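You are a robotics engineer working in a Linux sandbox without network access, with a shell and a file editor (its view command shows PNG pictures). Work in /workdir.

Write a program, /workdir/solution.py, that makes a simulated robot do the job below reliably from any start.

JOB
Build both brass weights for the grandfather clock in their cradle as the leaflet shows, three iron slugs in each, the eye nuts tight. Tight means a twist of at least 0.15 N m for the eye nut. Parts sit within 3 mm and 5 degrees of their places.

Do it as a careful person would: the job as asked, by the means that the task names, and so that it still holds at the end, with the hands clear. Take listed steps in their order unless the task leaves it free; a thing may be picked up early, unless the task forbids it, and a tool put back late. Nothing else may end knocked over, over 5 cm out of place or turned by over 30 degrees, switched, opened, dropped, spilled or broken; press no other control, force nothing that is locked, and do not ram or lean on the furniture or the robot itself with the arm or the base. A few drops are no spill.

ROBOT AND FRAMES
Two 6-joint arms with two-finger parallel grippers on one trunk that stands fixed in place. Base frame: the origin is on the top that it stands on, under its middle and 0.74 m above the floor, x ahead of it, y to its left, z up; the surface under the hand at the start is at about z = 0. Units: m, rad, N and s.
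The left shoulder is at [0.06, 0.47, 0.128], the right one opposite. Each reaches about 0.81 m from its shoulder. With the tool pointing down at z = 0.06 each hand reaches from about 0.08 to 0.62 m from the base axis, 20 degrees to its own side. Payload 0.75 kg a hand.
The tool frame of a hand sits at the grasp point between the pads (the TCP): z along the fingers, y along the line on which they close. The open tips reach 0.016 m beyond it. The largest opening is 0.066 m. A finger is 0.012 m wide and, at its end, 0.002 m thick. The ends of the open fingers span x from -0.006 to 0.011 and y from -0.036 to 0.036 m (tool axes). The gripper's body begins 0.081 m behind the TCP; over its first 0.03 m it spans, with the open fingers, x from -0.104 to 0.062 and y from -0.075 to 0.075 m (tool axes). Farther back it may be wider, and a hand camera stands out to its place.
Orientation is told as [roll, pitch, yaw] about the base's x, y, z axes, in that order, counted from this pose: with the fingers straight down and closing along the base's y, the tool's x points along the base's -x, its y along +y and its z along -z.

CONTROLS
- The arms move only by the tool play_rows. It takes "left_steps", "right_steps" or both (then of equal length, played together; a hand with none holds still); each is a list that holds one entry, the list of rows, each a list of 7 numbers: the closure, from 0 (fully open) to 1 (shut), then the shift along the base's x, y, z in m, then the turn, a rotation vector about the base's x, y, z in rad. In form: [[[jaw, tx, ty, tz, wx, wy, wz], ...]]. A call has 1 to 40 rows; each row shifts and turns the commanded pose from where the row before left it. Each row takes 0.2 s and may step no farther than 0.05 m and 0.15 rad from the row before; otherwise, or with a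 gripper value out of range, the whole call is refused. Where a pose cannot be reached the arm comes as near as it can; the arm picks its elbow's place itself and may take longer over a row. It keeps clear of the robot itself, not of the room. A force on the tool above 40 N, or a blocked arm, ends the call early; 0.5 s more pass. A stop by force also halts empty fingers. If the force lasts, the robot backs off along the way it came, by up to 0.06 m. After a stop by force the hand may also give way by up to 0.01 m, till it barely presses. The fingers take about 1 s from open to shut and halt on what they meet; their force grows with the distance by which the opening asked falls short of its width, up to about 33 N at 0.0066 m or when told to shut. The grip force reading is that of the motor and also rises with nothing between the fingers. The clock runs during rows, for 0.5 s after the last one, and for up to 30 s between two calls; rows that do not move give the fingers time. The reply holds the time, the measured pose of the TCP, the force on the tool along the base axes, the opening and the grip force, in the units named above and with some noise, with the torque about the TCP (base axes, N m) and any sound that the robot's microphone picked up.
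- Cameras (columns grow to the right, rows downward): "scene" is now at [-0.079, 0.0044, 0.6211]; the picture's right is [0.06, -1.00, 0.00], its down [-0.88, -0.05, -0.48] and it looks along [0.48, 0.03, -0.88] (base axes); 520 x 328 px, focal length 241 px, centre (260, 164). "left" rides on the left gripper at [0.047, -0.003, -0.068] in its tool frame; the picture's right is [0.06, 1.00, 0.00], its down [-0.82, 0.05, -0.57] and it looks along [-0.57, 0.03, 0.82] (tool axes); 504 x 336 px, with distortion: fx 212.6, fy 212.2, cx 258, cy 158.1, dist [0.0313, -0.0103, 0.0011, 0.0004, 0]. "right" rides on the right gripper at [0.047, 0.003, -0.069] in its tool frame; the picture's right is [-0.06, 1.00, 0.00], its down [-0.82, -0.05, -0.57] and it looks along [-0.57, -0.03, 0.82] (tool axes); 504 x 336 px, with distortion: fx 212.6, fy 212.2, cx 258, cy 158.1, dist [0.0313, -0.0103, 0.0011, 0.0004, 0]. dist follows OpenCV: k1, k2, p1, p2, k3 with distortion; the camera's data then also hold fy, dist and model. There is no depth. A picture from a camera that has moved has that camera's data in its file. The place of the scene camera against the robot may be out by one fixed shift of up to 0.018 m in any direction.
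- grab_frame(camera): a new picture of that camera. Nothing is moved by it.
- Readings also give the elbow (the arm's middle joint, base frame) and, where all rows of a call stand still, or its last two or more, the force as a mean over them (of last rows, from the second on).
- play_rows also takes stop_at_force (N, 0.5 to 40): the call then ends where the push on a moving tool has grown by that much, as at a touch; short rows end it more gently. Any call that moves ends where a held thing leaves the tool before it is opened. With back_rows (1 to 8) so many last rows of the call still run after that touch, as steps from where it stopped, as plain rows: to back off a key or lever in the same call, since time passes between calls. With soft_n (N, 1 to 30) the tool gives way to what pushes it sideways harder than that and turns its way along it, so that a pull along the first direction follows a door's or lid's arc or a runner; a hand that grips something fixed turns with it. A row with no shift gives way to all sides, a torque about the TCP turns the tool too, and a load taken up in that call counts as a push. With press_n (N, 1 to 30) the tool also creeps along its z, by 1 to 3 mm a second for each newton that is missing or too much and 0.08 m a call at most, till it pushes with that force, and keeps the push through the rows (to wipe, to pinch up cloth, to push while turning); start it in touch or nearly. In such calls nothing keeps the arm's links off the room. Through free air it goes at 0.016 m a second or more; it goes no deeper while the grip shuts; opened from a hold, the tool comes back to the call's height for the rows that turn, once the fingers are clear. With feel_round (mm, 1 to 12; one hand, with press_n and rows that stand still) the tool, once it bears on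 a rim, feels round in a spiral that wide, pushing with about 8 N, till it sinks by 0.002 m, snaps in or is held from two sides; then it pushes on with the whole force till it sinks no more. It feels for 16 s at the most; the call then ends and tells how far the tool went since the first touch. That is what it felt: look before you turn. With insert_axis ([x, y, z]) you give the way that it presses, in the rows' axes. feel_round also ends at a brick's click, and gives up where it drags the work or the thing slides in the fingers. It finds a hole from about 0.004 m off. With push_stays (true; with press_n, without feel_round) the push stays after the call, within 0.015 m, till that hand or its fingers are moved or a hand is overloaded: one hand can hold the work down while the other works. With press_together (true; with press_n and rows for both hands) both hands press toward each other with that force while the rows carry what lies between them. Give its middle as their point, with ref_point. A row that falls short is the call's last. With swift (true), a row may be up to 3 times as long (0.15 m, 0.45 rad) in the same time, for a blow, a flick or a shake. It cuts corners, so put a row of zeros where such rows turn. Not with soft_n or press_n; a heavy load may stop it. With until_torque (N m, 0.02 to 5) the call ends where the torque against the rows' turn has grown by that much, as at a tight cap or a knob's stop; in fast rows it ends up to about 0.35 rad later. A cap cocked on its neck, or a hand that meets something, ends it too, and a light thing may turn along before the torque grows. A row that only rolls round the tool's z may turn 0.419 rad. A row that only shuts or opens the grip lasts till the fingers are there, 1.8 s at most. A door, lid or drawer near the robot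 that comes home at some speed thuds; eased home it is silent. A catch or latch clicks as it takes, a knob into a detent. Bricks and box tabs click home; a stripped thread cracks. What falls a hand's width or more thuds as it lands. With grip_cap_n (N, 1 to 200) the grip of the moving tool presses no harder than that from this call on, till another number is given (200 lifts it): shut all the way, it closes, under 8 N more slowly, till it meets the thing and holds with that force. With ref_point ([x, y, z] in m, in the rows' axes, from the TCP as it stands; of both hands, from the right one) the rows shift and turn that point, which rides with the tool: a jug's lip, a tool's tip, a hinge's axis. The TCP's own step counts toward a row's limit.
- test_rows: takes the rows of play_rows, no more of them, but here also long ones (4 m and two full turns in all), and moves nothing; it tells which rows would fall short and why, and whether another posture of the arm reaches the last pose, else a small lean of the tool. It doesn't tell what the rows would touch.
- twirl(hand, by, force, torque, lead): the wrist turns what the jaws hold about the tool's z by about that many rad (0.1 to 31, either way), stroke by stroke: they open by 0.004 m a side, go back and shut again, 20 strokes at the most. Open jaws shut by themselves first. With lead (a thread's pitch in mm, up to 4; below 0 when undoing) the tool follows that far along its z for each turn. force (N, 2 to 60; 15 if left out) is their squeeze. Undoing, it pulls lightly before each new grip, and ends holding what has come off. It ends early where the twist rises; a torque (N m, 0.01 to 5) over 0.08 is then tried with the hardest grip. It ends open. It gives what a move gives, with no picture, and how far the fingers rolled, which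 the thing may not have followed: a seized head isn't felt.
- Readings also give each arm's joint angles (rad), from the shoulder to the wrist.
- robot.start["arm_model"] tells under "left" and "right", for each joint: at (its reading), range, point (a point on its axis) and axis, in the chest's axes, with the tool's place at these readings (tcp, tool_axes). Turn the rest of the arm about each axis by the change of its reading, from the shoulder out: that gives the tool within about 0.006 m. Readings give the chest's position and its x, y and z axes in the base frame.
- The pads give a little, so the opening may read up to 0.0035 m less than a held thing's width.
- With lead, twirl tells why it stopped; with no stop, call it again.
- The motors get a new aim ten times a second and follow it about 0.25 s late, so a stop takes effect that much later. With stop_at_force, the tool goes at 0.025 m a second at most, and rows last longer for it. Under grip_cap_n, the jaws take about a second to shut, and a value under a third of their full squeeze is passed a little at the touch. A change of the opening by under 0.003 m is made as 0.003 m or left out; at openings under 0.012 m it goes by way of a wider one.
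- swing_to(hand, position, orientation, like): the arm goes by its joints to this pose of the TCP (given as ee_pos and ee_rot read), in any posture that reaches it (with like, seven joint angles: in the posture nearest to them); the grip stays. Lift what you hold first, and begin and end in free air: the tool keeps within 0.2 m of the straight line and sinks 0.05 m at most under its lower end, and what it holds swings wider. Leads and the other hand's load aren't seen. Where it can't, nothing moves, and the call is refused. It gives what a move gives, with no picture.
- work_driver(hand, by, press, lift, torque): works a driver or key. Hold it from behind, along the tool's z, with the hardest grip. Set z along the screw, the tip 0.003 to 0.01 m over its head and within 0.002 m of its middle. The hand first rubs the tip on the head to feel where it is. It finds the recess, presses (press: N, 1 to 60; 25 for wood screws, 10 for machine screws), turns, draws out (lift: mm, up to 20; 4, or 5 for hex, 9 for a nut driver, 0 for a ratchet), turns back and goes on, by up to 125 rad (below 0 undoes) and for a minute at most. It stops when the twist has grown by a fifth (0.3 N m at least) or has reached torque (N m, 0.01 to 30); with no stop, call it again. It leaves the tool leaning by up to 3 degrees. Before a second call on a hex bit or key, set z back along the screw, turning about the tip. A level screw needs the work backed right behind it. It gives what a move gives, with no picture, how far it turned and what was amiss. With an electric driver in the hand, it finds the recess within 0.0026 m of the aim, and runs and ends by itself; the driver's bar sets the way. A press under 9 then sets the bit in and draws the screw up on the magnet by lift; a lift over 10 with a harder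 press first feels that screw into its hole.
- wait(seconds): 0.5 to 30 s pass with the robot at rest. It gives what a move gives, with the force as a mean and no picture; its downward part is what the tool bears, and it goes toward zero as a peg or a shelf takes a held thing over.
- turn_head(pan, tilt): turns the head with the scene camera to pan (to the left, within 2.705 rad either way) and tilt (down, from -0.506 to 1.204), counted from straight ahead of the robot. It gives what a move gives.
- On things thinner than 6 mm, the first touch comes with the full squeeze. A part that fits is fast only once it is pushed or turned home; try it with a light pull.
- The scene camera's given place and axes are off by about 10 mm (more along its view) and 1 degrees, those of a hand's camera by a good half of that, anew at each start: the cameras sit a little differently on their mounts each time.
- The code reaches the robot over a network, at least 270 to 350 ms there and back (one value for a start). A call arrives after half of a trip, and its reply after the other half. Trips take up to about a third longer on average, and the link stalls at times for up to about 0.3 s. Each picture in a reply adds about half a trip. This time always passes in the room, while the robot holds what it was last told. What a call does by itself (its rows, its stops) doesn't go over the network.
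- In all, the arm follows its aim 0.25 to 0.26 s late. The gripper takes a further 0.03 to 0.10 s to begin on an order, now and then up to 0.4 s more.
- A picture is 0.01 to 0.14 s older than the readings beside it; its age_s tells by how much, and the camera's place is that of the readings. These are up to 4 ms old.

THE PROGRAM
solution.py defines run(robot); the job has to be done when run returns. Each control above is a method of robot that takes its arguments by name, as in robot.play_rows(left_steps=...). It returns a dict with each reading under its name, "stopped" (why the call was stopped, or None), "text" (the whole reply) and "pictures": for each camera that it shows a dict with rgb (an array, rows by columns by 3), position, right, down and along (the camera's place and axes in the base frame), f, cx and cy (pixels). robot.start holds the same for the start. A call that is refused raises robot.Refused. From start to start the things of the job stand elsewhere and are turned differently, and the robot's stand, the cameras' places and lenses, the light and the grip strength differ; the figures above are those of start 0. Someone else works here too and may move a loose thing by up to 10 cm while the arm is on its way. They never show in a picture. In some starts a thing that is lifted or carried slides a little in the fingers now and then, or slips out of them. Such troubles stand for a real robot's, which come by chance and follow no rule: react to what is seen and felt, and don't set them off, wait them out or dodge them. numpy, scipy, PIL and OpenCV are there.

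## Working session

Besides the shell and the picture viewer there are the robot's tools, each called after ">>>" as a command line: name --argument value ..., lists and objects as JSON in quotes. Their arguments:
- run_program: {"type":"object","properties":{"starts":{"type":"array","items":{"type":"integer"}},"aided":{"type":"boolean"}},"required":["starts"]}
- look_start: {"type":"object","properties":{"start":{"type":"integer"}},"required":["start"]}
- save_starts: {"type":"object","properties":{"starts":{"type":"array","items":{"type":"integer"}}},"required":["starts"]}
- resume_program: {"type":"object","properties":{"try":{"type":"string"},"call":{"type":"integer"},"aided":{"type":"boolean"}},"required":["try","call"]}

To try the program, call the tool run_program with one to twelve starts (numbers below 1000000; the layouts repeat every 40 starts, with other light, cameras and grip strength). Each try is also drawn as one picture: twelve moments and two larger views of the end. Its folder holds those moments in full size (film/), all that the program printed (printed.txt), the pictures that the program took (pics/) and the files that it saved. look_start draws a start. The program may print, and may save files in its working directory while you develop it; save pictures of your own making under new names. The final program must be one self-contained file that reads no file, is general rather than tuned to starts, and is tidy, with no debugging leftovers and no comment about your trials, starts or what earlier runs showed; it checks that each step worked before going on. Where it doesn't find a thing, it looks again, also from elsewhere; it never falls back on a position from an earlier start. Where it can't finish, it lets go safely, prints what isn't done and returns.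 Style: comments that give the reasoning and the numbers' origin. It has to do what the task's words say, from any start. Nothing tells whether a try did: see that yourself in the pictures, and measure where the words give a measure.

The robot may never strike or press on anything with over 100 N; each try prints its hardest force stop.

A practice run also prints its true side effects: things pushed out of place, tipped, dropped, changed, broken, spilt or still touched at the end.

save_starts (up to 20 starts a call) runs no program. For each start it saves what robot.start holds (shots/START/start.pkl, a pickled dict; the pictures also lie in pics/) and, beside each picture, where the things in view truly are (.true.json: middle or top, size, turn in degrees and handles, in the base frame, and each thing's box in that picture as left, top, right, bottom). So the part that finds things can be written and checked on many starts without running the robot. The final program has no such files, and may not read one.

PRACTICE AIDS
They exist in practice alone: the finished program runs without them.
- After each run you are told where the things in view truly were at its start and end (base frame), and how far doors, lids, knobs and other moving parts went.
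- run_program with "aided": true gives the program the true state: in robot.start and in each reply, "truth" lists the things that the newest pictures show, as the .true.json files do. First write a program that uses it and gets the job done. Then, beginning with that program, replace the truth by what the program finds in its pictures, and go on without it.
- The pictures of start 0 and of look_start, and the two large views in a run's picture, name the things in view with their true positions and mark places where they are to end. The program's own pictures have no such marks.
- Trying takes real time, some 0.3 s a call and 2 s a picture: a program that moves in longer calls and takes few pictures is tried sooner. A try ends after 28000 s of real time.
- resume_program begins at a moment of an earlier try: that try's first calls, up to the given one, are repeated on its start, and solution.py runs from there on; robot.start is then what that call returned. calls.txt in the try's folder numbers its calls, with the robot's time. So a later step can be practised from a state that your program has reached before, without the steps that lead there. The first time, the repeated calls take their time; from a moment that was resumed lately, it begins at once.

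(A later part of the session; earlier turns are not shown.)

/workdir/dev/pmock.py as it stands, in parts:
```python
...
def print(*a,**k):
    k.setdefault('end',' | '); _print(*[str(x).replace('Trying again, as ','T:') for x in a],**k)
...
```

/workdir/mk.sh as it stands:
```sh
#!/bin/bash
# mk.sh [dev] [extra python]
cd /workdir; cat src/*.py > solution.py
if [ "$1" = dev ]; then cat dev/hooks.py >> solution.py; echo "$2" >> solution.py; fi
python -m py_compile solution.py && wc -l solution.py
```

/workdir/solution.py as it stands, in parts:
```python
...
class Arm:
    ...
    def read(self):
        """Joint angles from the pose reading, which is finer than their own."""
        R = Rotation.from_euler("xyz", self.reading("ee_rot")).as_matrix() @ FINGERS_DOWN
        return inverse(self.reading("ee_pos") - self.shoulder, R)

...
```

```bash
cd /workdir; wc -l src/*.py; ./mk.sh && python -c "import ast;ast.parse(open('solution.py').read());print('ok')"; wc solution.py; cat /tmp/e.py; ls dev runs | head -100
```

```text
   122 src/10_kin.py
   195 src/20_shapes.py
   260 src/30_arm.py
   180 src/40_view.py
   363 src/50_find.py
   323 src/60_plan.py
   652 src/70_job.py
  2095 total
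2095 solution.py
ok
  2095  13774 108202 solution.py
import re
def sub(f,a,b):
    s=open('/workdir/src/'+f).read(); assert s.count(a)==1,(f,a,s.count(a)); open('/workdir/src/'+f,'w').write(s.replace(a,b))
def between(f,a,b,new):
    s=open('/workdir/src/'+f).read(); i=s.index(a); j=s.index(b,i) if b else len(s); open('/workdir/src/'+f,'w').write(s[:i]+new+s[j:])
dev:
an1.pkl
an1.py
an10.py
an2.py
an3.py
an4.py
an5.py
an6.py
an7.py
an8.py
an9.py
base0.py
base1.py
base2.py
base3.py
base4.py
base5.py
dbg1.py
dbg2.py
design_survey.py
dims.py
dmock.py
ev_body.py
ev_boss.py
ev_drag.py
ev_fix.py
ev_held.py
ev_held2.py
ev_left.py
ev_moves.py
ev_nut.py
ev_nut2.py
ev_plan.py
ev_reach.py
ev_screw.py
ev_seat.py
ev_sup.py
ev_survey.py
exp_body.py
exp_drag.py
exp_nut.py
exp_stack.py
exp_step.py
exp_top.py
fit.py
fric.py
fric2.py
full.py
geo.py
hooks.py
kin.py
kin_old.py
load.py
mock.py
mockdev.py
order_survey.py
pmock.py
shapes_old.py
sheet.py
tail.sh

runs:
002_start1
004_start0
005_start0
006_start0
006_start13
006_start29
007_start0
008_start0
008_start13
009_start0
010_start0
011_start0
012_start0
013_start0
014_start0
015_start0
016_start0
017_start0
018_start0
019_start0
020_start0
021_start0
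022_start0
023_start0
024_start0
025_start0
026_start41
026_start42
026_start43
026_start49
026_start58
026_start68
027_start81
027_start83
027_start87
027_start90
028_start81
```

```bash
cd /workdir; (OMP_NUM_THREADS=1 timeout 900 python dev/pmock.py 4 6 14 24 25 13 30 31 35 38 > /tmp/pm1.txt 2>&1 &) ; cat src/70_job.py
```

```text
# ------------------------------------------------------------------- the job
# Poses (x, y, z, azimuth, tilt) from which the left hand photographs the table;
# the right hand takes their mirror images. In this order the arm stays above
# all that can stand on the table, and the wrist turns enough to show its errors.
SURVEY = [(0.25, 0.2, 0.24, -120, 30), (0.15, 0.55, 0.33, -105, -15), (0.55, 0.35, 0.33, -150, -30),
          (0.15, 0.1, 0.28, 120, -45), (0.35, 0.3, 0.33, -165, -45), (0.2, 0.15, 0.28, -150, -45),
          (0.25, 0.35, 0.28, -105, -45), (0.1, 0.05, 0.24, -15, -15), (0.3, 0.25, 0.33, 90, 0),
          (0.6, 0.4, 0.33, 120, -45), (0.35, 0.3, 0.33, 75, -15), (0.35, 0.3, 0.33, 45, 15)]
SEARCH_SPOTS = np.array([(x, y, 0) for x, ys in ((-0.02, (-0.2, 0.2)), (0.25, (-0.5, -0.25, 0, 0.25, 0.5)),
                                                 (0.5, (-0.45, -0.15, 0.15, 0.45))) for y in ys])
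# How high a part's foot is when it meets the socket, the rod or the slugs.
ENTRY = {"spindle": CRADLE_TOP, "slug": ROD_TIP, "shell": 0.159, "top": ROD_TIP, "nut": ROD_TIP}
# From what height above its place a part is only pressed gently, and from what
# height it may be let go. The fingertips that hold a top may meet the shell's rim
# first, from where it drops in. A nut that is not well on the rod would fall off.
LANDING = {"top": (0.006, 0.0075), "nut": (0.004, 0.0016)}
NUT_START = 0.182  # the foot of a nut whose countersink rests on the rod
THIN_WALL_GRIP = 15  # N, for the shells
# The twist that is put on a nut beyond the wrist's friction (N m): twice what
# the job asks, and short of the 0.45 at which the eye prises the fingers open.
TIGHT = 0.3
MOST_SETBACKS = 12  # in a row
MOST_ATTEMPTS = 90  # in all; the job takes 16 if every part lies handy


class Job:
    def __init__(self, robot):
        self.robot, self.scene = robot, None
        self.arms = left, right = [Arm(robot, side) for side in ("left", "right")]
        left.other, right.other = right, left
        self.slack_nuts = {}  # those that are on a rod but not yet tight, by weight
        self.last_seen = np.zeros(3)  # where a search for missing parts begins
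        self.setbacks = 0  # since the last part went on
        self.failures = Trouble, robot.Refused, ValueError  # the last where a fit or a plan breaks down

    def varied(self, scores):
        """Scores with some chance in them after a setback, so that a retry goes
        about it in another way."""
        return scores * (1 - min(0.3 * self.setbacks, 0.8) * RANDOM.random(np.shape(scores)))

    # Moving and looking.
    def reach(self, arm, goal):
        """Swing to these joint angles if there is a free way. Gives whether there was."""
        arm.leave()
        if not arm.held:
            arm.jaw = 0.0
        way = self.scene.route(arm, goal)
        if way:
            arm.swing(way)
        return bool(way)

    def go(self, arm, goal):
        if not self.reach(arm, goal):
            raise Trouble(f"the {arm.side} arm finds no free way")

    def park(self, arm):
        if joint_distance(arm.q, PARK) > 0.15:
            self.go(arm, PARK)

    def view(self, arm):
        """A picture in which what the fingers and the other arm hide is marked."""
        view = View(arm, *arm.photograph())
        own, other = (np.c_[a.spheres(a.q, hand_spheres(float(a.reading("opening"))))] for a in (arm, arm.other))
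        view.screens = np.vstack([own[:FINGER_SPHERES * (arm.jaw > 0)], other])
        return view

    def observe(self, arm, viewpoints, count=1, apart=np.pi):
        """Take pictures from the best of these viewpoints that are near at hand.
        Their azimuths are spread out, modulo the angle 'apart'."""
        (q, azimuth, score), views = viewpoints, []
        for _ in range(count + 3):
            if len(views) == count or score.max(initial=0) <= 0:
                break
            best = self.varied(score / (1 + 0.15 * joint_distance(q, arm.q))).argmax()
            if self.reach(arm, q[best]):
                views.append(self.view(arm))
                score = score * ramp(np.abs(wrap(azimuth - azimuth[best], apart)), 0, apart / max(count, 3))
            else:
                score = score * (joint_distance(q, q[best]) > 0.5)
        return views

    # Knowing where the parts are.
    def survey(self):
        """Photograph the table, calibrate the arms on it and find all on it."""
        for arm in self.arms:
            arm.swing([arm.q - 0.2 * np.eye(6)[1], PARK])  # up by the shoulder first
        shots = []
        for turned in (0, 12):
            for arm, mirror in zip(self.arms, (1, -1)):
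                for x, y, z, azimuth, tilt in SURVEY:
                    q = arm.joints(np.array([x, mirror * y, z]), attitude(rad(mirror * azimuth), rad(tilt)))
                    arm.swing([np.clip(q + rad(turned) * np.eye(6)[5], Q_LOW, Q_HIGH)])
                    shots.append((arm, *arm.photograph()))
                arm.swing([PARK])
                arm.lens = Lens([picture for taker, picture, _ in shots if taker is arm])
            views = [View(*shot) for shot in shots]
            agreement = align_landmarks(views, self.arms)
            fixtures = find_fixtures(views)
            if fixtures and agreement > 0.6:
                table = find_table(views)
                parts = find_parts(views, table, fixtures)
                calibrate(views, fixtures, parts)
                if len(parts) < 2 * len(STEPS):  # the views agree better now
                    parts += find_parts(views, table, fixtures + parts)
                self.scene = Scene(fixtures, parts, table)
                return
        raise Trouble("the cradle and what stands round it were not found")

    def lose(self, part):
        """Forget a part, and keep clear of where it may be until it is found."""
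        self.scene.loose = [other for other in self.scene.loose if other is not part]
        self.last_seen = part.p * [1, 1, 0]
        self.scene.doubtful.append(post(*part.p[:2], 0.13, part.height))

    def gone(self, views):
        """The loose parts in whose place the pictures show bare table."""
        def bare(view, part):
            core = part.pieces()[0][1].mean(0) + 0.004 * np.vstack([np.eye(3), -np.eye(3)])
            return view.shows(core[0], 0.45) and view.looks("table", view.project(core)).mean() > 0.8

        return [part for part in self.scene.loose if any(bare(view, part) for view in views)]

    def search(self):
        """Look for missing parts: in their own place if they were lost above it,
        then from where the last one was lost outward."""
        scene = self.scene
        for index in (0, 1):
            kind = STEPS[min(scene.steps[index], len(STEPS) - 1)][0]
            near = norm(self.last_seen - scene.seat(index)) < 0.04 or self.setbacks > 1
            if near and kind in scene.missing() and scene.steps[index] == min(scene.steps):
                self.examine(index)
        for part in scene.surplus():  # one of them was taken for what it is not
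            self.lose(part)
        for spot in [self.last_seen] + sorted(SEARCH_SPOTS, key=lambda spot: norm(spot - self.last_seen)):
            if not scene.missing():
                break
            arm = self.arms[int(spot[1] < 0)]
            self.park(arm.other)
            views = self.observe(arm, scene.viewpoints(arm, spot[None], (50, 65, 80), (0.3, 0.35)), 3, 2 * np.pi)
            scene.loose = [part for part in scene.loose if part not in self.gone(views)]
            found = find_parts(views, scene.table, scene.things(), scene.fixtures[:2])
            scene.loose += [self.handier(part) for part in found if part.kind in scene.missing()]
        if scene.missing():
            self.last_seen = SEARCH_SPOTS[np.argmax(norm(SEARCH_SPOTS - self.last_seen, axis=1))] / 2
            raise Trouble(f"nowhere to be seen: {', '.join(scene.missing())}")
        scene.doubtful = []

    def handier(self, part):
        """Either end of a lying slug or shell may become its top. Gives the part
        with that end as its top from which the fingers get at it better."""
        if part.kind not in ("slug", "shell") or part.R[2, 2] > 0.15:
            return part
        ends = part, Thing(part.kind, part.along(part.height), part.R @ turn(0, np.pi))
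        return max(ends, key=lambda end: max(self.scene.grip_scores(arm, end)[:-2].max() for arm in self.arms))

    def locate(self, view, part, least, turns=(0,)):
        """Refine a loose part's place, starting from these turns of it, and make
        sure that nothing has gone. The part counts as gone if its share of
        support is under 'least'. The fit may raise it a little, as the camera's
        height is only known to a millimetre."""
        spread, guesses = (0.02, 0.02, 0.0004, 0, 0, 0 if part.upright and part.kind != "nut" else 0.5), []
        for R in turn(2, turns):
            for reaches in ((14, 8, 4, 2, 2), (6, 4, 2, 2)):
                guesses.append(part.carried_by(part.middle - R @ part.middle, R))
                fit([view], guesses[-1:], reaches, spread, pointing=0.0003)
        seen = max(guesses, key=lambda guess: support([view], guess)[0])
        share = support([view], seen)[1]
        if share >= 0.45:
            part.p[:2], part.R = seen.p[:2], seen.R
        lost = [other for other in self.gone([view]) if other is not part] + [part] * int(share < least)
        for thing in lost:
            self.lose(thing)
        if lost:
            raise Trouble(f"a {lost[0].kind} is not where it was")

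    def look_at(self, arm, part):
        self.park(arm.other)
        points = np.array([part.along(0.01), part.along(0.7 * part.height)])
        for view in self.observe(arm, self.scene.viewpoints(arm, points, (35, 50, 65), (0.17, 0.21, 0.26), [part])):
            # A part that stands in a shadow shows poorly; a search has then just found it.
            self.locate(view, part, max(0.45 - 0.15 * self.setbacks, 0), SPINS[::3] if part.kind == "nut" else (0,))

    # Handling parts.
    def pick(self, arm, part, rate):
        """Take a part off the table. 'rate' turns the scores of its grips there
        into scores for the whole way that it is to go."""
        scene = self.scene
        self.look_at(arm, part)
        rating = rate(scene.grip_scores(arm, part))
        if rating.max() <= 0:
            raise Trouble(f"a {part.kind} cannot be reached after all")
        grip = np.unravel_index(self.varied(rating).argmax(), rating.shape)
        p, R = (array[grip] for array in grip_poses(part))
        rise = scene.columns(arm, part, p, R)[1]
        self.go(arm, arm.joints(p + rise * UP, R))
        arm.way_out = p[2] + rise
        view = self.view(arm)
        if part.kind != "spindle" and view.shows(part.along(0.8 * part.height)):
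            self.locate(view, part, least=0)
            p, R = (array[grip] for array in grip_poses(part))
        if pre_opening(part.kind) < FULL_OPENING:
            arm.set_opening(pre_opening(part.kind))
        arm.settle(p + (rise - 0.006) * UP, R, 0.0015)
        left = arm.lower(p, R)
        if left > 0.004:
            self.lose(part)
            raise Trouble(f"the fingers met something on their way to a {part.kind}")
        before = arm.pose()
        arm.set_opening(0, grip_cap_n=THIN_WALL_GRIP if part.kind == "shell" else 200)
        # The pads draw the part into the plane midway between them.
        held = part.seen_from(*before)
        gripped = held.along(GRIPS[part.kind][grip[0]][1]) * [1, 0, 1]
        held.R = from_rotvec(np.cross(held.R[:, 2], unit(held.R[:, 2] * [1, 0, 1]))) @ held.R
        held.p = gripped - held.R[:, 2] * GRIPS[part.kind][grip[0]][1]
        arm.held = held
        scene.loose.remove(part)
        self.check_hold(arm)
        arm.leave()
        self.check_hold(arm)

    def holds(self, arm):
        """The pads give by up to 0.0035 m."""
        width = WIDTH[arm.held.kind]
        return max(width - 0.006, EMPTY) < arm.reading("opening") < width + 0.003

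    def check_hold(self, arm):
        if not self.holds(arm):
            raise Trouble(f"the {arm.held.kind} is not between the fingers")

    def release(self, arm):
        """Let go, rise and open wide. Gives the part as it was left."""
        part, arm.held = arm.held.carried_by(*arm.pose()), None
        arm.set_opening(pre_opening(part.kind), grip_cap_n=200)
        arm.leave()
        if arm.jaw > 0:
            arm.set_opening(FULL_OPENING)
        return part

    def measure(self, arm, views, references=()):
        """Find how the held part lies in the fingers, and where the references
        are against it."""
        p, R = arm.pose()
        views = views + [self.view(arm)]
        share, part, references = fit_held(views, arm.held, p, R, references)
        if share < 0.3:
            raise Trouble(f"the {part.kind} in the hand cannot be made out")
        arm.held = part.seen_from(p, R)
        return references

    def placing(self, arm, placed, spins, beneath=()):
        """The best of these turns about its axis for bringing the held part to
        a pose: the score, the turn, and the rise above the tool's pose there."""
        p, R = carrying_poses(arm.held, placed.p, placed.R @ turn(2, spins))
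        score, rise = self.scene.columns(arm, placed, p, R, beneath)
        best = self.varied(score / (1 + 0.05 * joint_distance(np.nan_to_num(arm.joints(p, R)), arm.q))).argmax()
        return score[best], spins[best], rise[best]

    def carry(self, arm, placed, spins, beneath=()):
        """Bring the held part above a pose, by the best turn about its axis to
        which there is a way. Gives that turn, or None."""
        for _ in range(min(len(spins), 3)):
            score, spin, rise = self.placing(arm, placed, spins, beneath)
            p, R = carrying_poses(arm.held, placed.p, placed.R @ turn(2, spin))
            if score > 0 and self.reach(arm, arm.joints(p + rise * UP, R)):
                self.check_hold(arm)
                arm.way_out = p[2] + rise
                return spin
            spins = spins[np.abs(wrap(spins - spin)) > 0.7]
        return None

    def find_boss(self, arm, index):
        """Hold a spindle up for the other camera, which sees the square boss
        under the disc from the side. Its outline tells the yaw."""
        scene = self.scene
        for height in (0.17, 0.13, 0.09, 0.05):
            q = arm.joints(*carrying_poses(arm.held, scene.seat(index, height), turn(2, SPINS)))
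            room = room_round(arm, np.nan_to_num(q), arm.in_tool(), scene.obstacles(), [arm.other.q])
            score = np.minimum(range_left(q) / 0.2, ramp(room, 0.01, 0.03)) - 0.1 * np.abs(np.nan_to_num(q[:, 3]))
            if score.max() > 0.5:
                break
        self.go(arm, q[self.varied(score / (1 + 0.1 * joint_distance(np.nan_to_num(q), arm.q))).argmax()])
        boss = arm.held.carried_by(*arm.pose()).along(0.007)
        viewpoints = scene.viewpoints(arm.other, boss[None], (0, 6, 12), (0.15, 0.18, 0.22))
< truncated lines 286-359 >
....p[:2], 0.04, 0.23))
        try:
            self.park(arm.other)
            return self.observe(arm, scene.viewpoints(arm, part.middle[None], (15, 30, 45), (0.19, 0.23, 0.28),
                                                      scene.stacks[0] + scene.stacks[1]), 2)
        finally:
            scene.doubtful.pop()

    # Making parts reachable.
    def hemmed(self, part):
        """Whether a part will be hard to take by the time that it is needed."""
        later = self.scene.later(LAST_STEP[part.kind] + 1, part)
        later.loose = []
        return max(later.grip_scores(arm, part).max() for arm in self.arms) < EASY

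    def staging(self, part, reach):
        """A way to rest a part on a free spot, from where it can go on to the
        weights, and which scores well by 'reach'. Gives the score and the part so."""
        scene, kind = self.scene, part.kind
        then, later = (scene.later(LAST_STEP[kind] + more, part) for more in (0, 1))
        seats = [index for index in (0, 1) if scene.steps[index] <= LAST_STEP[kind]]
        fitting = {(arm, index): then.fitting_scores(arm, index) for arm in self.arms for index in seats}
        best = -1, None
        for room in (0.08, 0.05):
            spots = scene.free_spots(room, [part])
            spots = spots[norm(spots - part.p, axis=1) > 0.1]
            for spot in sorted(spots, key=lambda spot: norm(spot - scene.cradle.p + [0.13, 0, 0]))[:120:2]:
                for placed in rest_poses(part, spot):
                    score = reach(placed)
                    if score > max(best[0], 0):
                        picks = {arm: later.grip_scores(arm, placed) for arm in self.arms}
                        onward = min((max(match_grips(picks[arm], fitting[arm, index], placed, kind == "spindle").max()
                                          for arm in self.arms) for index in seats), default=1)
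                        best = max(best, (min(score, max(onward, 0.01)), placed), key=lambda option: option[0])
                if best[0] > 0.7:
                    return best
        return best

    def set_aside(self, arm):
        """Put the held part down on a free spot of the table."""
        self.park(arm.other)
        part = arm.held.carried_by(*arm.pose())
        score, placed = self.staging(part, lambda placed: self.placing(arm, placed, spins_of(placed))[0])
        if score <= 0 or (spin := self.carry(arm, placed, spins_of(placed))) is None:
            raise Trouble(f"there is no room to put the {part.kind} down")
        placed.R, placed.yaw_known = placed.R @ turn(2, spin), part.yaw_known
        p, R = carrying_poses(arm.held, placed.p, placed.R)
        arm.lower(p - 0.002 * UP, R, near=0.006)
        self.release(arm)
        self.scene.loose.append(placed)

    def relay(self, part, least=0.02):
        """Move a part to where it is easier to take. Gives whether it could."""
        scene = self.scene
        picks = {arm: scene.grip_scores(arm, part) for arm in self.arms}
        arms = sorted(self.arms, key=lambda arm: -picks[arm].max())
        if part.kind == "nut" and picks[arms[0]].max() < GOOD_ENOUGH and self.drag(part, least):
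            return True
        for arm in arms:
            if picks[arm].max() > least:
                def rate(pick, placed):
                    return match_grips(pick, scene.grip_scores(arm, placed), part, False)

                score, goal = self.staging(part, lambda placed: rate(picks[arm], placed).max() / picks[arm].max())
                if score > EASY:
                    self.pick(arm, part, lambda pick: rate(pick, goal))
                    self.set_aside(arm)
                    return True
        return False

    def drag(self, nut, least):
        """Where the open fingers have no room beside a lying nut, their shut
        tips can still bear on its eye and draw it out. Gives whether they can."""
        scene, later = self.scene, self.scene.later(len(STEPS), nut)
        eye, solids, options = nut.along(RING_MIDDLE) * [1, 1, 0], scene.obstacles([nut]), []
        for end in scene.free_spots(0.05, [nut]):
            if 0.04 < norm(end - eye) < 0.2:
                way = np.outer(np.linspace(0, 1, 12), end - eye)[:, None] + nut.spheres()[:, :3]
                room = np.minimum(gaps(way, np.zeros(1), solids), 0.025)
                if (room > room[0] - 0.001).all():
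                    ends = [resting("nut", end, rad(LYING["nut"][0]), RING_MIDDLE, bearing(nut.R[:, 2]) + off)
                            for off in (-0.4, 0.4)]
                    ease = np.mean([max(later.grip_scores(arm, lying).max() for arm in self.arms) for lying in ends])
                    options.append((ease - 2 * norm(end - eye), end))
        plans = [(scene.dragging(arm, nut, end)[0], value, arm, end)
                 for value, end in sorted(options, key=lambda option: -option[0])[:24] for arm in self.arms]
        plans = [plan for plan in plans if plan[0] > least and plan[1] > 0]
        if not plans:
            return False
        _, _, arm, end = max(plans, key=lambda plan: self.varied(min(plan[0], 0.6) + plan[1]))
        self.look_at(arm, nut)
        score, p, R = scene.dragging(arm, nut, end)
        if score <= 0:
            raise Trouble("a nut cannot be reached after all")
        self.go(arm, arm.joints(p + 0.07 * UP, R))
        arm.way_out = p[2] + 0.07
        arm.set_opening(0.001)
        arm.settle(p + 0.025 * UP, R)
        free = arm.trailing()
        # Slanting tips rest on the wire, up to 0.009 m above the table.
        if arm.lower(p, R, [0.009], near=0.009) < 0.012:
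            shift = end - nut.along(RING_MIDDLE) * [1, 1, 0]
            for share in np.linspace(0, 1, int(norm(shift) / 0.015) + 2):
                spare = np.clip(6 * arm.give() - 0.001, 0.001, 0.009) - (arm.trailing() - free)
                arm.glide(np.r_[(p + share * shift)[:2], max(arm.pose()[0][2] - spare, p[2])], R, step=0.007)
            nut.p = nut.p + shift
        arm.leave()
        self.lose(nut)
        return True

    # The nuts.
    def screwing_pose(self, index, nut):
        """The arm and its joint angles with the fingertips astride the top of the
        eye, as near to upright as it reaches, and a stroke ahead of the wrist."""
        wire = self.scene.seat(index, NUT_START - 0.0025 + RING_MIDDLE + RING_RADIUS)
        for tilt in rad(np.arange(0, 25, 2)):
            for arm in sorted(self.arms, key=lambda arm: norm(arm.shoulder - wire)):
                R = attitude(bearing(wire - arm.shoulder), tilt)
                q = arm.joints(wire - 0.003 * R[:, 2], R)
                if range_left(q) > 0.03:
                    across = nut.R[:, 0] @ R
                    q[5] = wrap(q[5] + np.arctan2(-across[0], across[1]) + 1.1, np.pi) - 1.1
                    return arm, q
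        raise Trouble("no arm reaches the nut from above")

    def tighten(self, index):
        """Screw a nut down, and check by sight that it has come down on the top.
        After a failure the next try begins by looking whether it is still there."""
        scene, nut = self.scene, self.slack_nuts[index]
        if self.setbacks:
            nut.p = scene.seat(index, (NUT_START + STEPS[-1][1]) / 2)
            if not (seen := find_seated(self.side_views(nut), "nut", nut.p)):
                del self.slack_nuts[index]
                scene.set_steps(index, len(STEPS) - 1)
                self.lose(nut)
                raise Trouble("a nut is no longer on its rod")
            nut.R = seen.R
        arm, low = self.screwing_pose(index, nut)
        p, R = arm.pose(low)
        self.park(arm.other)
        # The arm may be at full stretch, so it comes down by the shoulder.
        self.go(arm, low - 0.04 / norm((p - arm.shoulder)[:2]) * np.eye(6)[1])
        arm.way_out = p[2] + 0.04
        arm.swing([low])
        twist = self.screw(arm, low)
        arm.leave()
        nut.p = scene.seat(index, STEPS[-1][1])
        seen = find_seated(self.side_views(nut), "nut", nut.p)
        if not seen or seen.p[2] > nut.p[2] + 0.0025:
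            raise Trouble("a nut has not come down on its top")
        del self.slack_nuts[index]
        self.setbacks = 0
        print(f"Nut {index + 1} took {twist:.2f} N m.")

    def screw(self, arm, low):
        """Run a nut down its thread by half turns, after which the flat eye lies
        between the fingers as before. It takes six turns to the top. A slanting
        hand may bind in a stroke, so the nut only counts as tight when it holds
        against a fresh grip as well. Gives the twist that it has held."""
        friction, snug = 0.0, False
        for _ in range(30):
            arm.settle(arm.pose(low)[0], arm.pose(np.r_[low[:5], arm.goal[5]])[1])
            arm.set_opening(0.01)  # gently first, so that the eye turns flat to the pads
            if not EMPTY < arm.set_opening(0) < 0.009:
                arm.set_opening(FULL_OPENING)
                raise Trouble("the nut's eye is not between the fingers")
            end, twist = arm.q[5] if snug else min(arm.q[5] + np.pi, 1.9), 0.0
            if snug or arm.roll(end - arm.q[5], until_torque=0.2):
                for _ in range(int((min(end, 1.9) + 0.7 - arm.q[5]) / 0.12)):
                    arm.roll(0.12)
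                    if (twist := arm.twist() - friction) >= TIGHT:
                        break
            else:
                friction = min(friction or 1.0, arm.twist())
            arm.set_opening(0.046)
            if snug and twist >= TIGHT:
                return twist
            snug, back = twist >= TIGHT, arm.q[5] - np.pi
            if back > -2.4 and arm.roll(-np.pi):
                arm.roll(back - arm.q[5])
        raise Trouble("the nut does not get tight")

    # The order of work.
    def advance(self):
        """Put on one more part in the leaflet's order, or make that possible."""
        scene, step = self.scene, min(self.scene.steps)
        kind = STEPS[step][0]
        seats = [index for index in (0, 1) if scene.steps[index] == step]
        puts = {(arm, index): scene.fitting_scores(arm, index) for arm in self.arms for index in seats}

        def rate(pick, part, arm, index):
            return match_grips(pick, puts[arm, index], part, kind == "spindle")

        holder = next((arm for arm in self.arms if arm.held), None)
        if holder:
            if holder.held.kind != kind:
                return self.set_aside(holder)
            return self.put_on(holder, max(seats, key=lambda index: puts[holder, index].max()))
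        # Parts that the growing stacks would hem in are put on or moved first.
        hemmed = [part for part in scene.loose if self.hemmed(part)]
        if any(self.relay(part, GOOD_ENOUGH) for part in hemmed if part.kind != kind):
            return None
        parts, options = [part for part in scene.loose if part.kind == kind], []
        for part in parts:
            for arm in self.arms:
                pick = scene.grip_scores(arm, part)
                options += [(rate(pick, part, arm, index).max(), part, arm, index) for index in seats]
        for some, least in ((hemmed, GOOD_ENOUGH), (parts, EASY), (parts, GOOD_ENOUGH)):
            usable = [option for option in options if option[1] in some and option[0] > least]
            if usable:
                _, part, arm, index = max(usable, key=lambda option: self.varied(option[0]))
                self.pick(arm, part, lambda pick: rate(pick, part, arm, index))
                return self.put_on(arm, index)
            if (least == GOOD_ENOUGH or kind == "nut") and any(self.relay(part) for part in some if part in parts):
                return None
        neighbours = sorted((norm(other.p - part.p), n) for n, other in enumerate(scene.loose)
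                            for part in parts if other is not part)
        if not any(self.relay(scene.loose[n]) for distance, n in neighbours if distance < 0.2):
            for part in parts:
                self.lose(part)
            scene.sparing = True
            raise Trouble(f"no {kind} can be reached")
        return None

    def recover(self):
        """After a failed step: give up a part that is no longer held, and rise."""
        for arm in self.arms:
            if arm.held and not self.holds(arm):
                self.lose(arm.held.carried_by(*arm.pose()))
                opening, arm.held = pre_opening(arm.held.kind), None
                arm.set_opening(opening, grip_cap_n=200)
            if arm.way_out is None and arm.pose()[0][2] < 0.1:
                arm.way_out = arm.pose()[0][2] + 0.04
            arm.leave()

    def build(self):
        scene, failed = self.scene, False
        for _ in range(MOST_ATTEMPTS):
            if min(scene.steps) == len(STEPS) and not self.slack_nuts:
                return
            try:
                if failed:
                    self.recover()
                failed = False
                if self.slack_nuts:
                    self.tighten(next(iter(self.slack_nuts)))
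                elif scene.missing() and not any(arm.held for arm in self.arms):
                    self.search()
                else:
                    self.advance()
            except self.failures as trouble:
                print(f"Trying again, as {trouble}.")
                self.setbacks, failed = self.setbacks + 1, True
                if self.setbacks > MOST_SETBACKS:
                    raise
        raise Trouble("the work does not come to an end")

    def finish(self):
        """Put down what is still held, and take the hands out of the way. If no
        free spot can be reached, the part is set down on what is under it."""
        for arm in self.arms:
            for last_try in (False, False, False, True):
                try:
                    self.recover()
                    if arm.held and last_try:
                        p, R = arm.pose()
                        arm.way_out = p[2]
                        arm.lower(p - arm.held.carried_by(p, R).p[2] * UP, R)
                        self.release(arm)
                    elif arm.held:
                        self.set_aside(arm)
                    self.park(arm)
                    break
                except self.failures as trouble:
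                    print(f"The {arm.side} arm is not clear yet, as {trouble}.")
                    self.setbacks += 1

    def report(self):
        for index in (0, 1):
            steps = self.scene.steps[index] if self.scene else 0
            lacking = [kind for kind, _ in STEPS[steps:]] + ["tightening"] * (index in self.slack_nuts)
            print(f"Weight {index + 1}: " + (f"not done: {', '.join(lacking)}." if lacking else "done."))


def run(robot):
    job = Job(robot)
    try:
        job.survey()
        job.build()
    except job.failures as trouble:
        print(f"Giving up, as {trouble}.")
    if job.scene:
        job.finish()
    job.report()
```

```bash
cd /workdir; cat src/30_arm.py
```

```text
# ---------------------------------------------------------------------- arms
# What is wrong with an arm's readings, anew at each start: the offsets of the
# six joints, the shift and tilt of its base, and the shift and turn of its
# camera's mount. These are the spreads that the task's description allows.
ERROR_SPREAD = np.r_[rad([1.5, 0.6, 0.6, 3, 3, 3]), [0.006] * 3, [0.005] * 2,
                     [0.005] * 3, [0.008] * 3]
# Measured from how far each joint trails its command: its stiffness (N m/rad),
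# its friction (rad, and as a share of its sag), and the part of the arm's weight
# that the motors leave uncarried, as forces at the wrist and at the TCP (N).
STIFFNESS = np.array([43, 172, 270, 65, 70, 10.0])
FRICTION = np.array([4, 2, 4, 1.5, 1.5, 3]) * 1e-3
LOADED_FRICTION = np.array([0, 0.47, 0.2, 0.1, 0.1, 0])
UNCARRIED = 4.2, 2.0
PARK = np.array([0, -0.7, 1.9, 0, 1.8, 0])  # folded up high on the arm's own side


def camera_pose(picture):
    u, _, v = np.linalg.svd(np.array([picture[k] for k in ("right", "down", "along")]).T)
    return np.array(picture["position"], float), u @ v


class Arm:
    """One arm. Poses and joint angles are the true ones unless named 'read'."""

    def __init__(self, robot, side):
        self.robot, self.side, self.reply = robot, side, robot.start
        self.shoulder = np.array([0.06, 0.47 if side == "left" else -0.47, 0.128])
        self.errors = np.zeros(len(ERROR_SPREAD))
        self.jaw, self.held = 0.0, None
        self.other = self.lens = None  # the other arm, and what its camera has learnt
        self.way_out = None  # the height to rise to before it may swing
        self.trail = [PARK]  # corners of its last swings, which show a way back
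        _, _, p, R = links(self.read)
        eye, axes = camera_pose(robot.start["pictures"][side])
        self.mount = (eye - p - self.shoulder) @ R, R.T @ axes
        self.anchor()

    def reading(self, name):
        return np.array(self.reply[f"{self.side}_{name}"], float)

    @property
    def read(self):
        """Joint angles. The pose reading gives them more finely than their own
        reading does, unless the arm has got into an unusual posture."""
        R = Rotation.from_euler("xyz", self.reading("ee_rot")).as_matrix() @ FINGERS_DOWN
        fine, coarse = inverse(self.reading("ee_pos") - self.shoulder, R), np.delete(self.reading("joint angles"), 2)
        return fine if np.abs(fine - coarse).max() < 0.05 else coarse

    @property
    def q(self):
        return self.read + self.errors[:6]

    def base(self, errors=None):
        errors = self.errors if errors is None else errors
        return self.shoulder + errors[6:9], turn(0, errors[9]) @ turn(1, errors[10])

    def pose(self, q=None):
        origin, axes = self.base()
        _, _, p, R = links(self.q if q is None else q)
        return origin + p @ axes.T, axes @ R

    def joints(self, p, R):
        origin, axes = self.base()
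        return inverse((p - origin) @ axes, axes.T @ R)

    def camera(self, read, errors=None):
        """The camera's true place and axes at these joint readings."""
        errors = self.errors if errors is None else errors
        origin, axes = self.base(errors)
        _, _, p, R = links(read + errors[:6])
        return (origin + (p + R @ (self.mount[0] + errors[11:14])) @ axes.T,
                axes @ R @ from_rotvec(errors[14:17]) @ self.mount[1])

    def spheres(self, q, in_tool):
        """Centres (..., n, 3) and radii: the spheres given in the tool frame,
        then seven for the forearm and three for the upper arm."""
        origin, axes = self.base()
        elbow, wrist, p, R = links(q)
        along = np.linspace(0.15, 1, 7)[:, None]
        centres = np.concatenate([p[..., None, :] + in_tool[:, :3] @ np.swapaxes(R, -1, -2),
                                  wrist[..., None, :] + along * (elbow - wrist)[..., None, :],
                                  elbow[..., None, :] * (1 - along[:3])], -2)
        return origin + centres @ axes.T, np.r_[in_tool[:, 3], [0.042] * 7, [0.05] * 3]

    def in_tool(self):
        """Spheres for the hand as it is now and for what it holds."""
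        if self.held:
            return np.vstack([hand_spheres(float(self.reading("opening"))), self.held.spheres()])
        return hand_spheres((1 - self.jaw) * FULL_OPENING)

    def anchor(self):
        """Rows are steps from the commanded pose, which no reading tells.
        Commanding the present pose makes it known without moving the arm."""
        self.command = self.read
        with contextlib.suppress(self.robot.Refused):  # at a limit; the command is close to the pose then
            self.reply = self.robot.swing_to(
                hand=self.side, position=self.reading("ee_pos").tolist(),
                orientation=self.reading("ee_rot").tolist(),
                like=self.reading("joint angles").tolist())
        self.goal, self.sliding = self.q, np.zeros(6)
        self.trim = self.command - self.read - self.sag(self.q)  # what the model of sag and friction misses

    def sag(self, q):
        """How far the joints give under the weight that the motors leave uncarried."""
        load = WEIGHT[self.held.kind] if self.held else 0.0
        _, wrist, p, _ = links(q + 1e-6 * np.eye(7, 6))
        energy = UNCARRIED[0] * wrist[:, 2] + (UNCARRIED[1] + load) * p[:, 2]
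        return (energy[:6] - energy[6]) / 1e-6 / STIFFNESS

    def play(self, rows, **options):
        """Gives the reason if the rows were cut short or fell short, else None."""
        for i in range(0, len(rows), 40):
            steps = [[[self.jaw, *map(float, row)] for row in rows[i:i + 40]]]
            self.reply = self.robot.play_rows(**{f"{self.side}_steps": steps}, **options)
            self.other.reply = self.reply
            reason = self.reply["stopped"] or ("out of reach" in self.reply["text"] and "a pose was out of reach")
            if reason:
                self.anchor()
                return reason
        return None

    def follow(self, path):
        """Pass through these joint angles, one a row. Each command leads its
        joint by the sag and by the friction in the way that the joint slides."""
        if not np.isfinite(path).all():
            raise Trouble(f"a pose is out of the {self.side} arm's reach")
        rows, before = [], self.q
        for q in path:
            change, before = q - before, q
            self.sliding += (np.sign(change) - self.sliding) * np.minimum(np.abs(change) / 0.012, 1)
            sag = self.sag(q)
            friction = (FRICTION + LOADED_FRICTION * np.abs(sag)) * self.sliding
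            command = q - self.errors[:6] + sag + friction + self.trim
            _, _, p, R = links(np.array([self.command, command]))
            step = np.r_[p[1] - p[0], to_rotvec(R[1] @ R[0].T)]
            n = int(max(norm(step[:3]) / 0.049, norm(step[3:]) / 0.149)) + 1
            rows += [step / n] * n
            self.command = command
        self.goal = path[-1]
        reason = self.play(rows + [np.zeros(6)])
        if reason and "left the tool" in reason and not self.held:
            # The robot also says so when the hand leaves a part that it has put down.
            self.follow(path[norm(path - self.q, axis=1).argmin():])
        elif reason:
            raise Trouble(f"the {self.side} arm was stopped: {reason}")

    def swing(self, corners):
        """Go through free air on straight lines in joint space, easing in and
        out of every corner, and more slowly with a part in the hand."""
        path, start = [], self.q
        for end in corners:
            line = start + np.linspace(0, 1, 41)[:, None] * (end - start)
            p, R = self.pose(line)
            cost = np.maximum(norm(np.diff(p, axis=0), axis=1) / 0.045,
                              rotation_angle(R[1:], R[:-1]) / 0.14)
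            cost = np.r_[0, np.cumsum(np.maximum(cost, np.abs(end - start).max() / 40 / 0.14))]
            pace = np.r_[0.3, 0.7, np.ones(int(cost[-1] * (1.4 if self.held else 1))), 0.5, 0.2]
            share = np.interp(np.cumsum(pace) / pace.sum() * cost[-1], cost, np.linspace(0, 1, 41))
            path += list(start + share[:, None] * (end - start))
            start = end
        self.trail = self.trail[-12:] + list(corners)
        fading, self.trim = np.outer(np.linspace(1, 0, len(path)), self.trim), np.zeros(6)
        self.follow(path + fading)

    def glide(self, p, R=None, step=0.02, gain=1.0):
        """Move straight from where the tool has got to, which also takes out
        what it trailed by. A gain under 1 damps the sideways correction, since
        the joints stick and slip."""
        R = self.pose(self.goal)[1] if R is None else R
        p0, R0 = self.pose()
        shift, twist = (p - p0) * [gain, gain, 1], gain * to_rotvec(R @ R0.T)
        n = int(max(norm(shift) / step, norm(twist) / 0.1)) + 1
        share = np.arange(1, n + 1)[:, None] / n
        self.trim = self.trim + self.goal - self.q
        self.follow(self.joints(p0 + share * shift, from_rotvec(share * twist) @ R0))

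    def settle(self, p, R, within=0.0008):
        """Glide to a pose and take out the sideways error that remains."""
        self.glide(p, R)
        for _ in range(4):
            if norm((self.pose()[0] - p)[:2]) > within:
                self.glide(np.r_[p[:2], min(p[2], self.pose()[0][2])], R, gain=0.7)

    def trailing(self):
        """How far the tool stays above its command. It grows as the tool presses."""
        return self.pose()[0][2] - self.pose(self.goal + self.trim)[0][2]

    def give(self):
        """How far the tool yields to a push from below (m/N): some 0.4 mm close
        to the shoulder, four times that far out."""
        z = links(self.q + 1e-6 * np.eye(7, 6))[2][:, 2]
        return (((z[:6] - z[6]) / 1e-6) ** 2 / STIFFNESS).sum() + 0.0001

    def lower(self, p, R, tight=(), near=0.002):
        """Go straight down to a pose in short steps, shortest at the end and
        about the given heights above it. The trailing tells the push: this stops
        at a light touch when it is near, and at a firm one before. Friction makes
        the tool trail too, so the count begins anew while it still gets on.
        Gives the height that is left."""
        light, firm, most = np.clip(self.give() * np.array([3, 7, 15]), [0.0015, 0.003, 0.005], [0.005, 0.012, 0.025])
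        marks, reached = np.array([0, *tight]), self.pose()[0][2] - p[2]
        first = free = self.trailing()
        for _ in range(80):
            left = self.pose()[0][2] - p[2]
            if left < reached - 0.0015:
                reached, free = left, min(self.trailing(), free + light)
            pressing = self.trailing() - free
            if left < 0.0005 or pressing > (light if left < near else firm) or self.trailing() - first > most:
                break
            ahead = (left - marks)[left - marks > -0.006].min()
            step = min(np.clip(ahead - 0.005, min(light, 0.0025), min(most, 0.02)), left + 0.0005)
            self.glide(p + (left - step) * UP, R, step=0.007, gain=0.6)
        if pressing > 0.8 * light:  # ease off, lest the hand jump when it lets go
            here, axes = self.pose()
            self.trim = self.trim + self.joints(here + (pressing - 0.4 * light) * UP, axes) - self.q
            self.follow(self.goal[None])
        return left

    def leave(self):
        """Rise straight out of a tight place, or by the shoulder where the arm is
        too short for that. A load far out may take more than one pull."""
        height, self.way_out = self.way_out or 0.0, None
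        p, R = self.pose()
        above = np.r_[p[:2], height]
        for _ in range(3):
            if (lacking := height - self.pose()[0][2]) < 0.005:
                break
            if range_left(self.joints(above, R)) > -0.05:
                self.glide(above, R)
            else:
                self.swing([self.q - lacking / norm((p - self.shoulder)[:2]) * np.eye(6)[1]])

    def roll(self, angle, **options):
        """Turn the last joint alone; such rows may be 0.419 rad long. Gives the
        reason if it was cut short."""
        n = int(abs(angle) / 0.41) + 1
        row = np.r_[0, 0, 0, links(self.command)[3][:, 2] * angle / n]
        self.command = self.command + angle * np.eye(6)[5]
        self.goal = self.goal + angle * np.eye(6)[5]
        return self.play([row] * n + [np.zeros(6)] * 2, **options)

    def twist(self):
        """The torque that the wrist has to overcome to roll on, friction included."""
        return abs(self.reading("wrist_torque") @ self.pose()[1][:, 2])

    def set_opening(self, opening, **options):
        """Gives the opening that the fingers have come to."""
        self.jaw = float(1 - opening / FULL_OPENING)
        if self.play([np.zeros(6)], **options):
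            self.play([np.zeros(6)], **options)
        return float(self.reading("opening"))

    def photograph(self):
        """A picture, and the joint readings that belong to it."""
        picture = self.robot.grab_frame(camera=self.side)["pictures"][self.side]
        eye, axes = camera_pose(picture)
        R = axes @ self.mount[1].T
        return picture, inverse(eye - R @ self.mount[0] - self.shoulder, R)
```

```bash
cd /workdir; sed -n 283,362p src/70_job.py; cat /tmp/pm1.txt; grep -n "def fit_held" -A48 src/50_find.py
```

```text
        self.go(arm, q[self.varied(score / (1 + 0.1 * joint_distance(np.nan_to_num(q), arm.q))).argmax()])
        boss = arm.held.carried_by(*arm.pose()).along(0.007)
        viewpoints = scene.viewpoints(arm.other, boss[None], (0, 6, 12), (0.15, 0.18, 0.22))
        views = self.observe(arm.other, viewpoints, 4, np.pi / 2)
        self.measure(arm, views)
        spindle = arm.held.carried_by(*arm.pose())
        spindle.R = spindle.R @ turn(2, boss_yaw(views, spindle))
        spindle.yaw_known = True
        arm.held = spindle.seen_from(*arm.pose())

    def put_on(self, arm, index):
        """Add the held part to a weight."""
        scene, (kind, height) = self.scene, STEPS[self.scene.steps[index]]
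        if kind == "spindle" and not arm.held.yaw_known:
            self.find_boss(arm, index)
        height = NUT_START if kind == "nut" else height
        yaws = bearing(scene.cradle.R[:, 0]) + SPINS[::9 if kind == "spindle" else 1]
        beneath, target = scene.beneath(index), scene.seat(index, height)
        self.park(arm.other)
        yaw = self.carry(arm, Thing(kind, target), yaws, beneath)
        if yaw is None:
            self.set_aside(arm)
            raise Trouble(f"the {kind} needs another grip")
        p, R = carrying_poses(arm.held, target, turn(2, yaw))
        # The other camera looks along the line on which the fingers close, so
        # that it sees what the hand's own camera cannot judge.
        part = arm.held.carried_by(*arm.pose())
        points = np.array([part.along(0.01), Thing(kind, target).along(0.7 * part.height)])
        q, azimuth, score = scene.viewpoints(
            arm.other, points, (12, 22, 32, 42), np.array([0.16, 0.19, 0.23, 0.28]) + 0.3 * np.ptp(points[:, 2]),
            beneath + [scene.cradle], arm.joints(np.array([p, (p + arm.pose()[0]) / 2]), R))
        score = score * (0.3 + np.abs(heading(azimuth) @ R[:, 1]))
        views = self.observe(arm.other, (q, azimuth, score), 1 if kind in ("slug", "shell") else 2)
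        seen = self.measure(arm, views, [scene.cradle] + scene.stacks[index])[-1]
        shift = seen.along(ENTRY[kind]) - beneath[0].along(ENTRY[kind])
        target = target + shift * [1, 1, 0]
        if self.placing(arm, Thing(kind, target), np.array([yaw]), beneath)[0] <= -0.2:
            raise Trouble(f"the {kind} has slid too far in the fingers")
        gently, slack = LANDING.get(kind, (0.002, 0.0035))
        # A boss turned by over 4 degrees stays in the socket's chamfer or on its rim.
        for twist in rad([0, 5, -5, 10, -10]):
            p, R = carrying_poses(arm.held, target, turn(2, yaw + twist))
            arm.settle(p + (ENTRY[kind] + 0.012 - height) * UP, R)
            left = arm.lower(p, R, [ENTRY[kind] - height], gently)
            self.check_hold(arm)
            if kind != "spindle" or left < 0.008:
                break
        else:
            arm.held.yaw_known = False
        if left > slack + 0.0003 * min(self.setbacks, 3):
            raise Trouble(f"the {kind} stuck {1000 * left:.0f} mm above its place")
        part = self.release(arm)
        if not (self.accept(index, [self.view(taker) for taker in self.arms]) or self.examine(index)):
            self.lose(part)
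            raise Trouble(f"the {kind} did not stay in its place")

    def accept(self, index, views):
        """Count a weight's next part as put on if the pictures show it there."""
        scene, (kind, height) = self.scene, STEPS[self.scene.steps[index]]
        part = find_seated(views, kind, scene.seat(index, NUT_START if kind == "nut" else height))
        if part:
            scene.set_steps(index, scene.steps[index] + 1)
            self.setbacks, scene.sparing = 0, False
            if kind == "nut":
                self.slack_nuts[index] = part
        return bool(part)

    def examine(self, index):
        """Look from two sides whether a weight's next part is on it."""
        kind, height = STEPS[self.scene.steps[index]]
        return self.accept(index, self.side_views(Thing(kind, self.scene.seat(index, height))))

    def side_views(self, part):
        """Two pictures of a part in its place on a weight."""
        scene = self.scene
        arm = self.arms[int(part.p[1] < 0) ^ self.setbacks % 2]
        scene.doubtful.append(post(*part.p[:2], 0.04, 0.23))
        try:
            self.park(arm.other)
            return self.observe(arm, scene.viewpoints(arm, part.middle[None], (15, 30, 45), (0.19, 0.23, 0.28),
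306:def fit_held(views, held, p, R, references):
307-    """Fit a part in a hand at the pose (p, R) together with things that stand
308-    near it; the last view is from that hand. The pads fix the part along the
309-    tool's y, but it may have slid and swivelled between them, so the fit starts
310-    from several guesses. Gives the share of its support, the part and the things."""
311-    cocking = 0.1 if held.kind == "nut" else 0.02
312-    spread = [(0.004, 0.0007, 0.004, cocking, 0.08, cocking)]
313-    spread += [(0.0012, 0.0012, 0.0008, 0, 0, 0) if thing.kind == "cradle"
314-               else (0.0012, 0.0012, 0.0008, 0.006, 0.006, 0) for thing in references]
315-    axes = [R] + [np.eye(3)] * len(references)
316-    pointing = np.array([0.005] * (len(views) - 1) + [0.0015])
317-
318-    def attempt(slide, swivel):
319-        part = held.carried_by(p, R @ turn(1, rad(swivel)))
320-        part.p = part.p - slide * UP
321-        things = [part] + [thing.copy() for thing in references]
322-        for view in views:
323-            view.eye, view.axes = view.arm.camera(view.read)
324-        fit(views, things, (7, 5, 4, 3, 2, 2), spread, axes, pointing)
325-        return *support(views, part), part, things[1:]
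326-
327-    guesses = [(slide, swivel) for slide in (0, 0.005, 0.01) for swivel in (0, -5, 5, -12, 12, -20, 20)]
328-    counts = [attempt(*guess)[0] for guess in guesses]
329-    return attempt(*guesses[np.argmax(np.array(counts) >= max(counts) - 0.05 * abs(max(counts)))])[1:]
330-
331-
332-def find_seated(views, kind, place):
333-    """A part that the pictures show upright within 0.004 m of a place, or None."""
334-    parts = [Thing(kind, place, turn(2, yaw)) for yaw in rad(np.arange(0, 180, 20 if kind == "nut" else 180))]
335-    for part in parts:
336-        fit(views, [part], (4, 3, 2), (0.0015, 0.0015, 0.003, 0.02, 0.02, 0.2 * (kind == "nut")))
337-    part = max(parts, key=lambda part: support(views, part)[0])
338-    count, share = support(views, part)
339-    return part if count > 8 and share > 0.45 and norm(part.p - place) < 0.004 else None
340-
341-
342-def boss_yaw(views, spindle):
343-    """How far a spindle's square boss is turned from its present axes: the yaw
344-    at which its upright corners best account for the steps in these side views."""
345-    yaws, across = rad(np.arange(0, 90)), np.arange(-0.013, 0.0131, 0.0002)
346-    scores = np.zeros(len(yaws))
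347-    for view in views:
348-        eye = (view.eye - spindle.p) @ spindle.R
349-        side = heading(bearing(eye) + np.pi / 2)
350-        grid = across[:, None] * side + np.linspace(0.002, 0.009, 8)[:, None, None] * UP
351-        strip = sample(view.rgb, view.project(spindle.p + grid @ spindle.R.T)).astype(np.float32)
352-        step = np.sqrt(norm(ndimage.gaussian_filter1d(strip.mean(0), 2, axis=0, order=1), axis=1))
353-        faces = heading(yaws[:, None] + np.arange(4) * np.pi / 2)
354-        corners = 0.007 * (faces + np.roll(faces, 1, 1))
```

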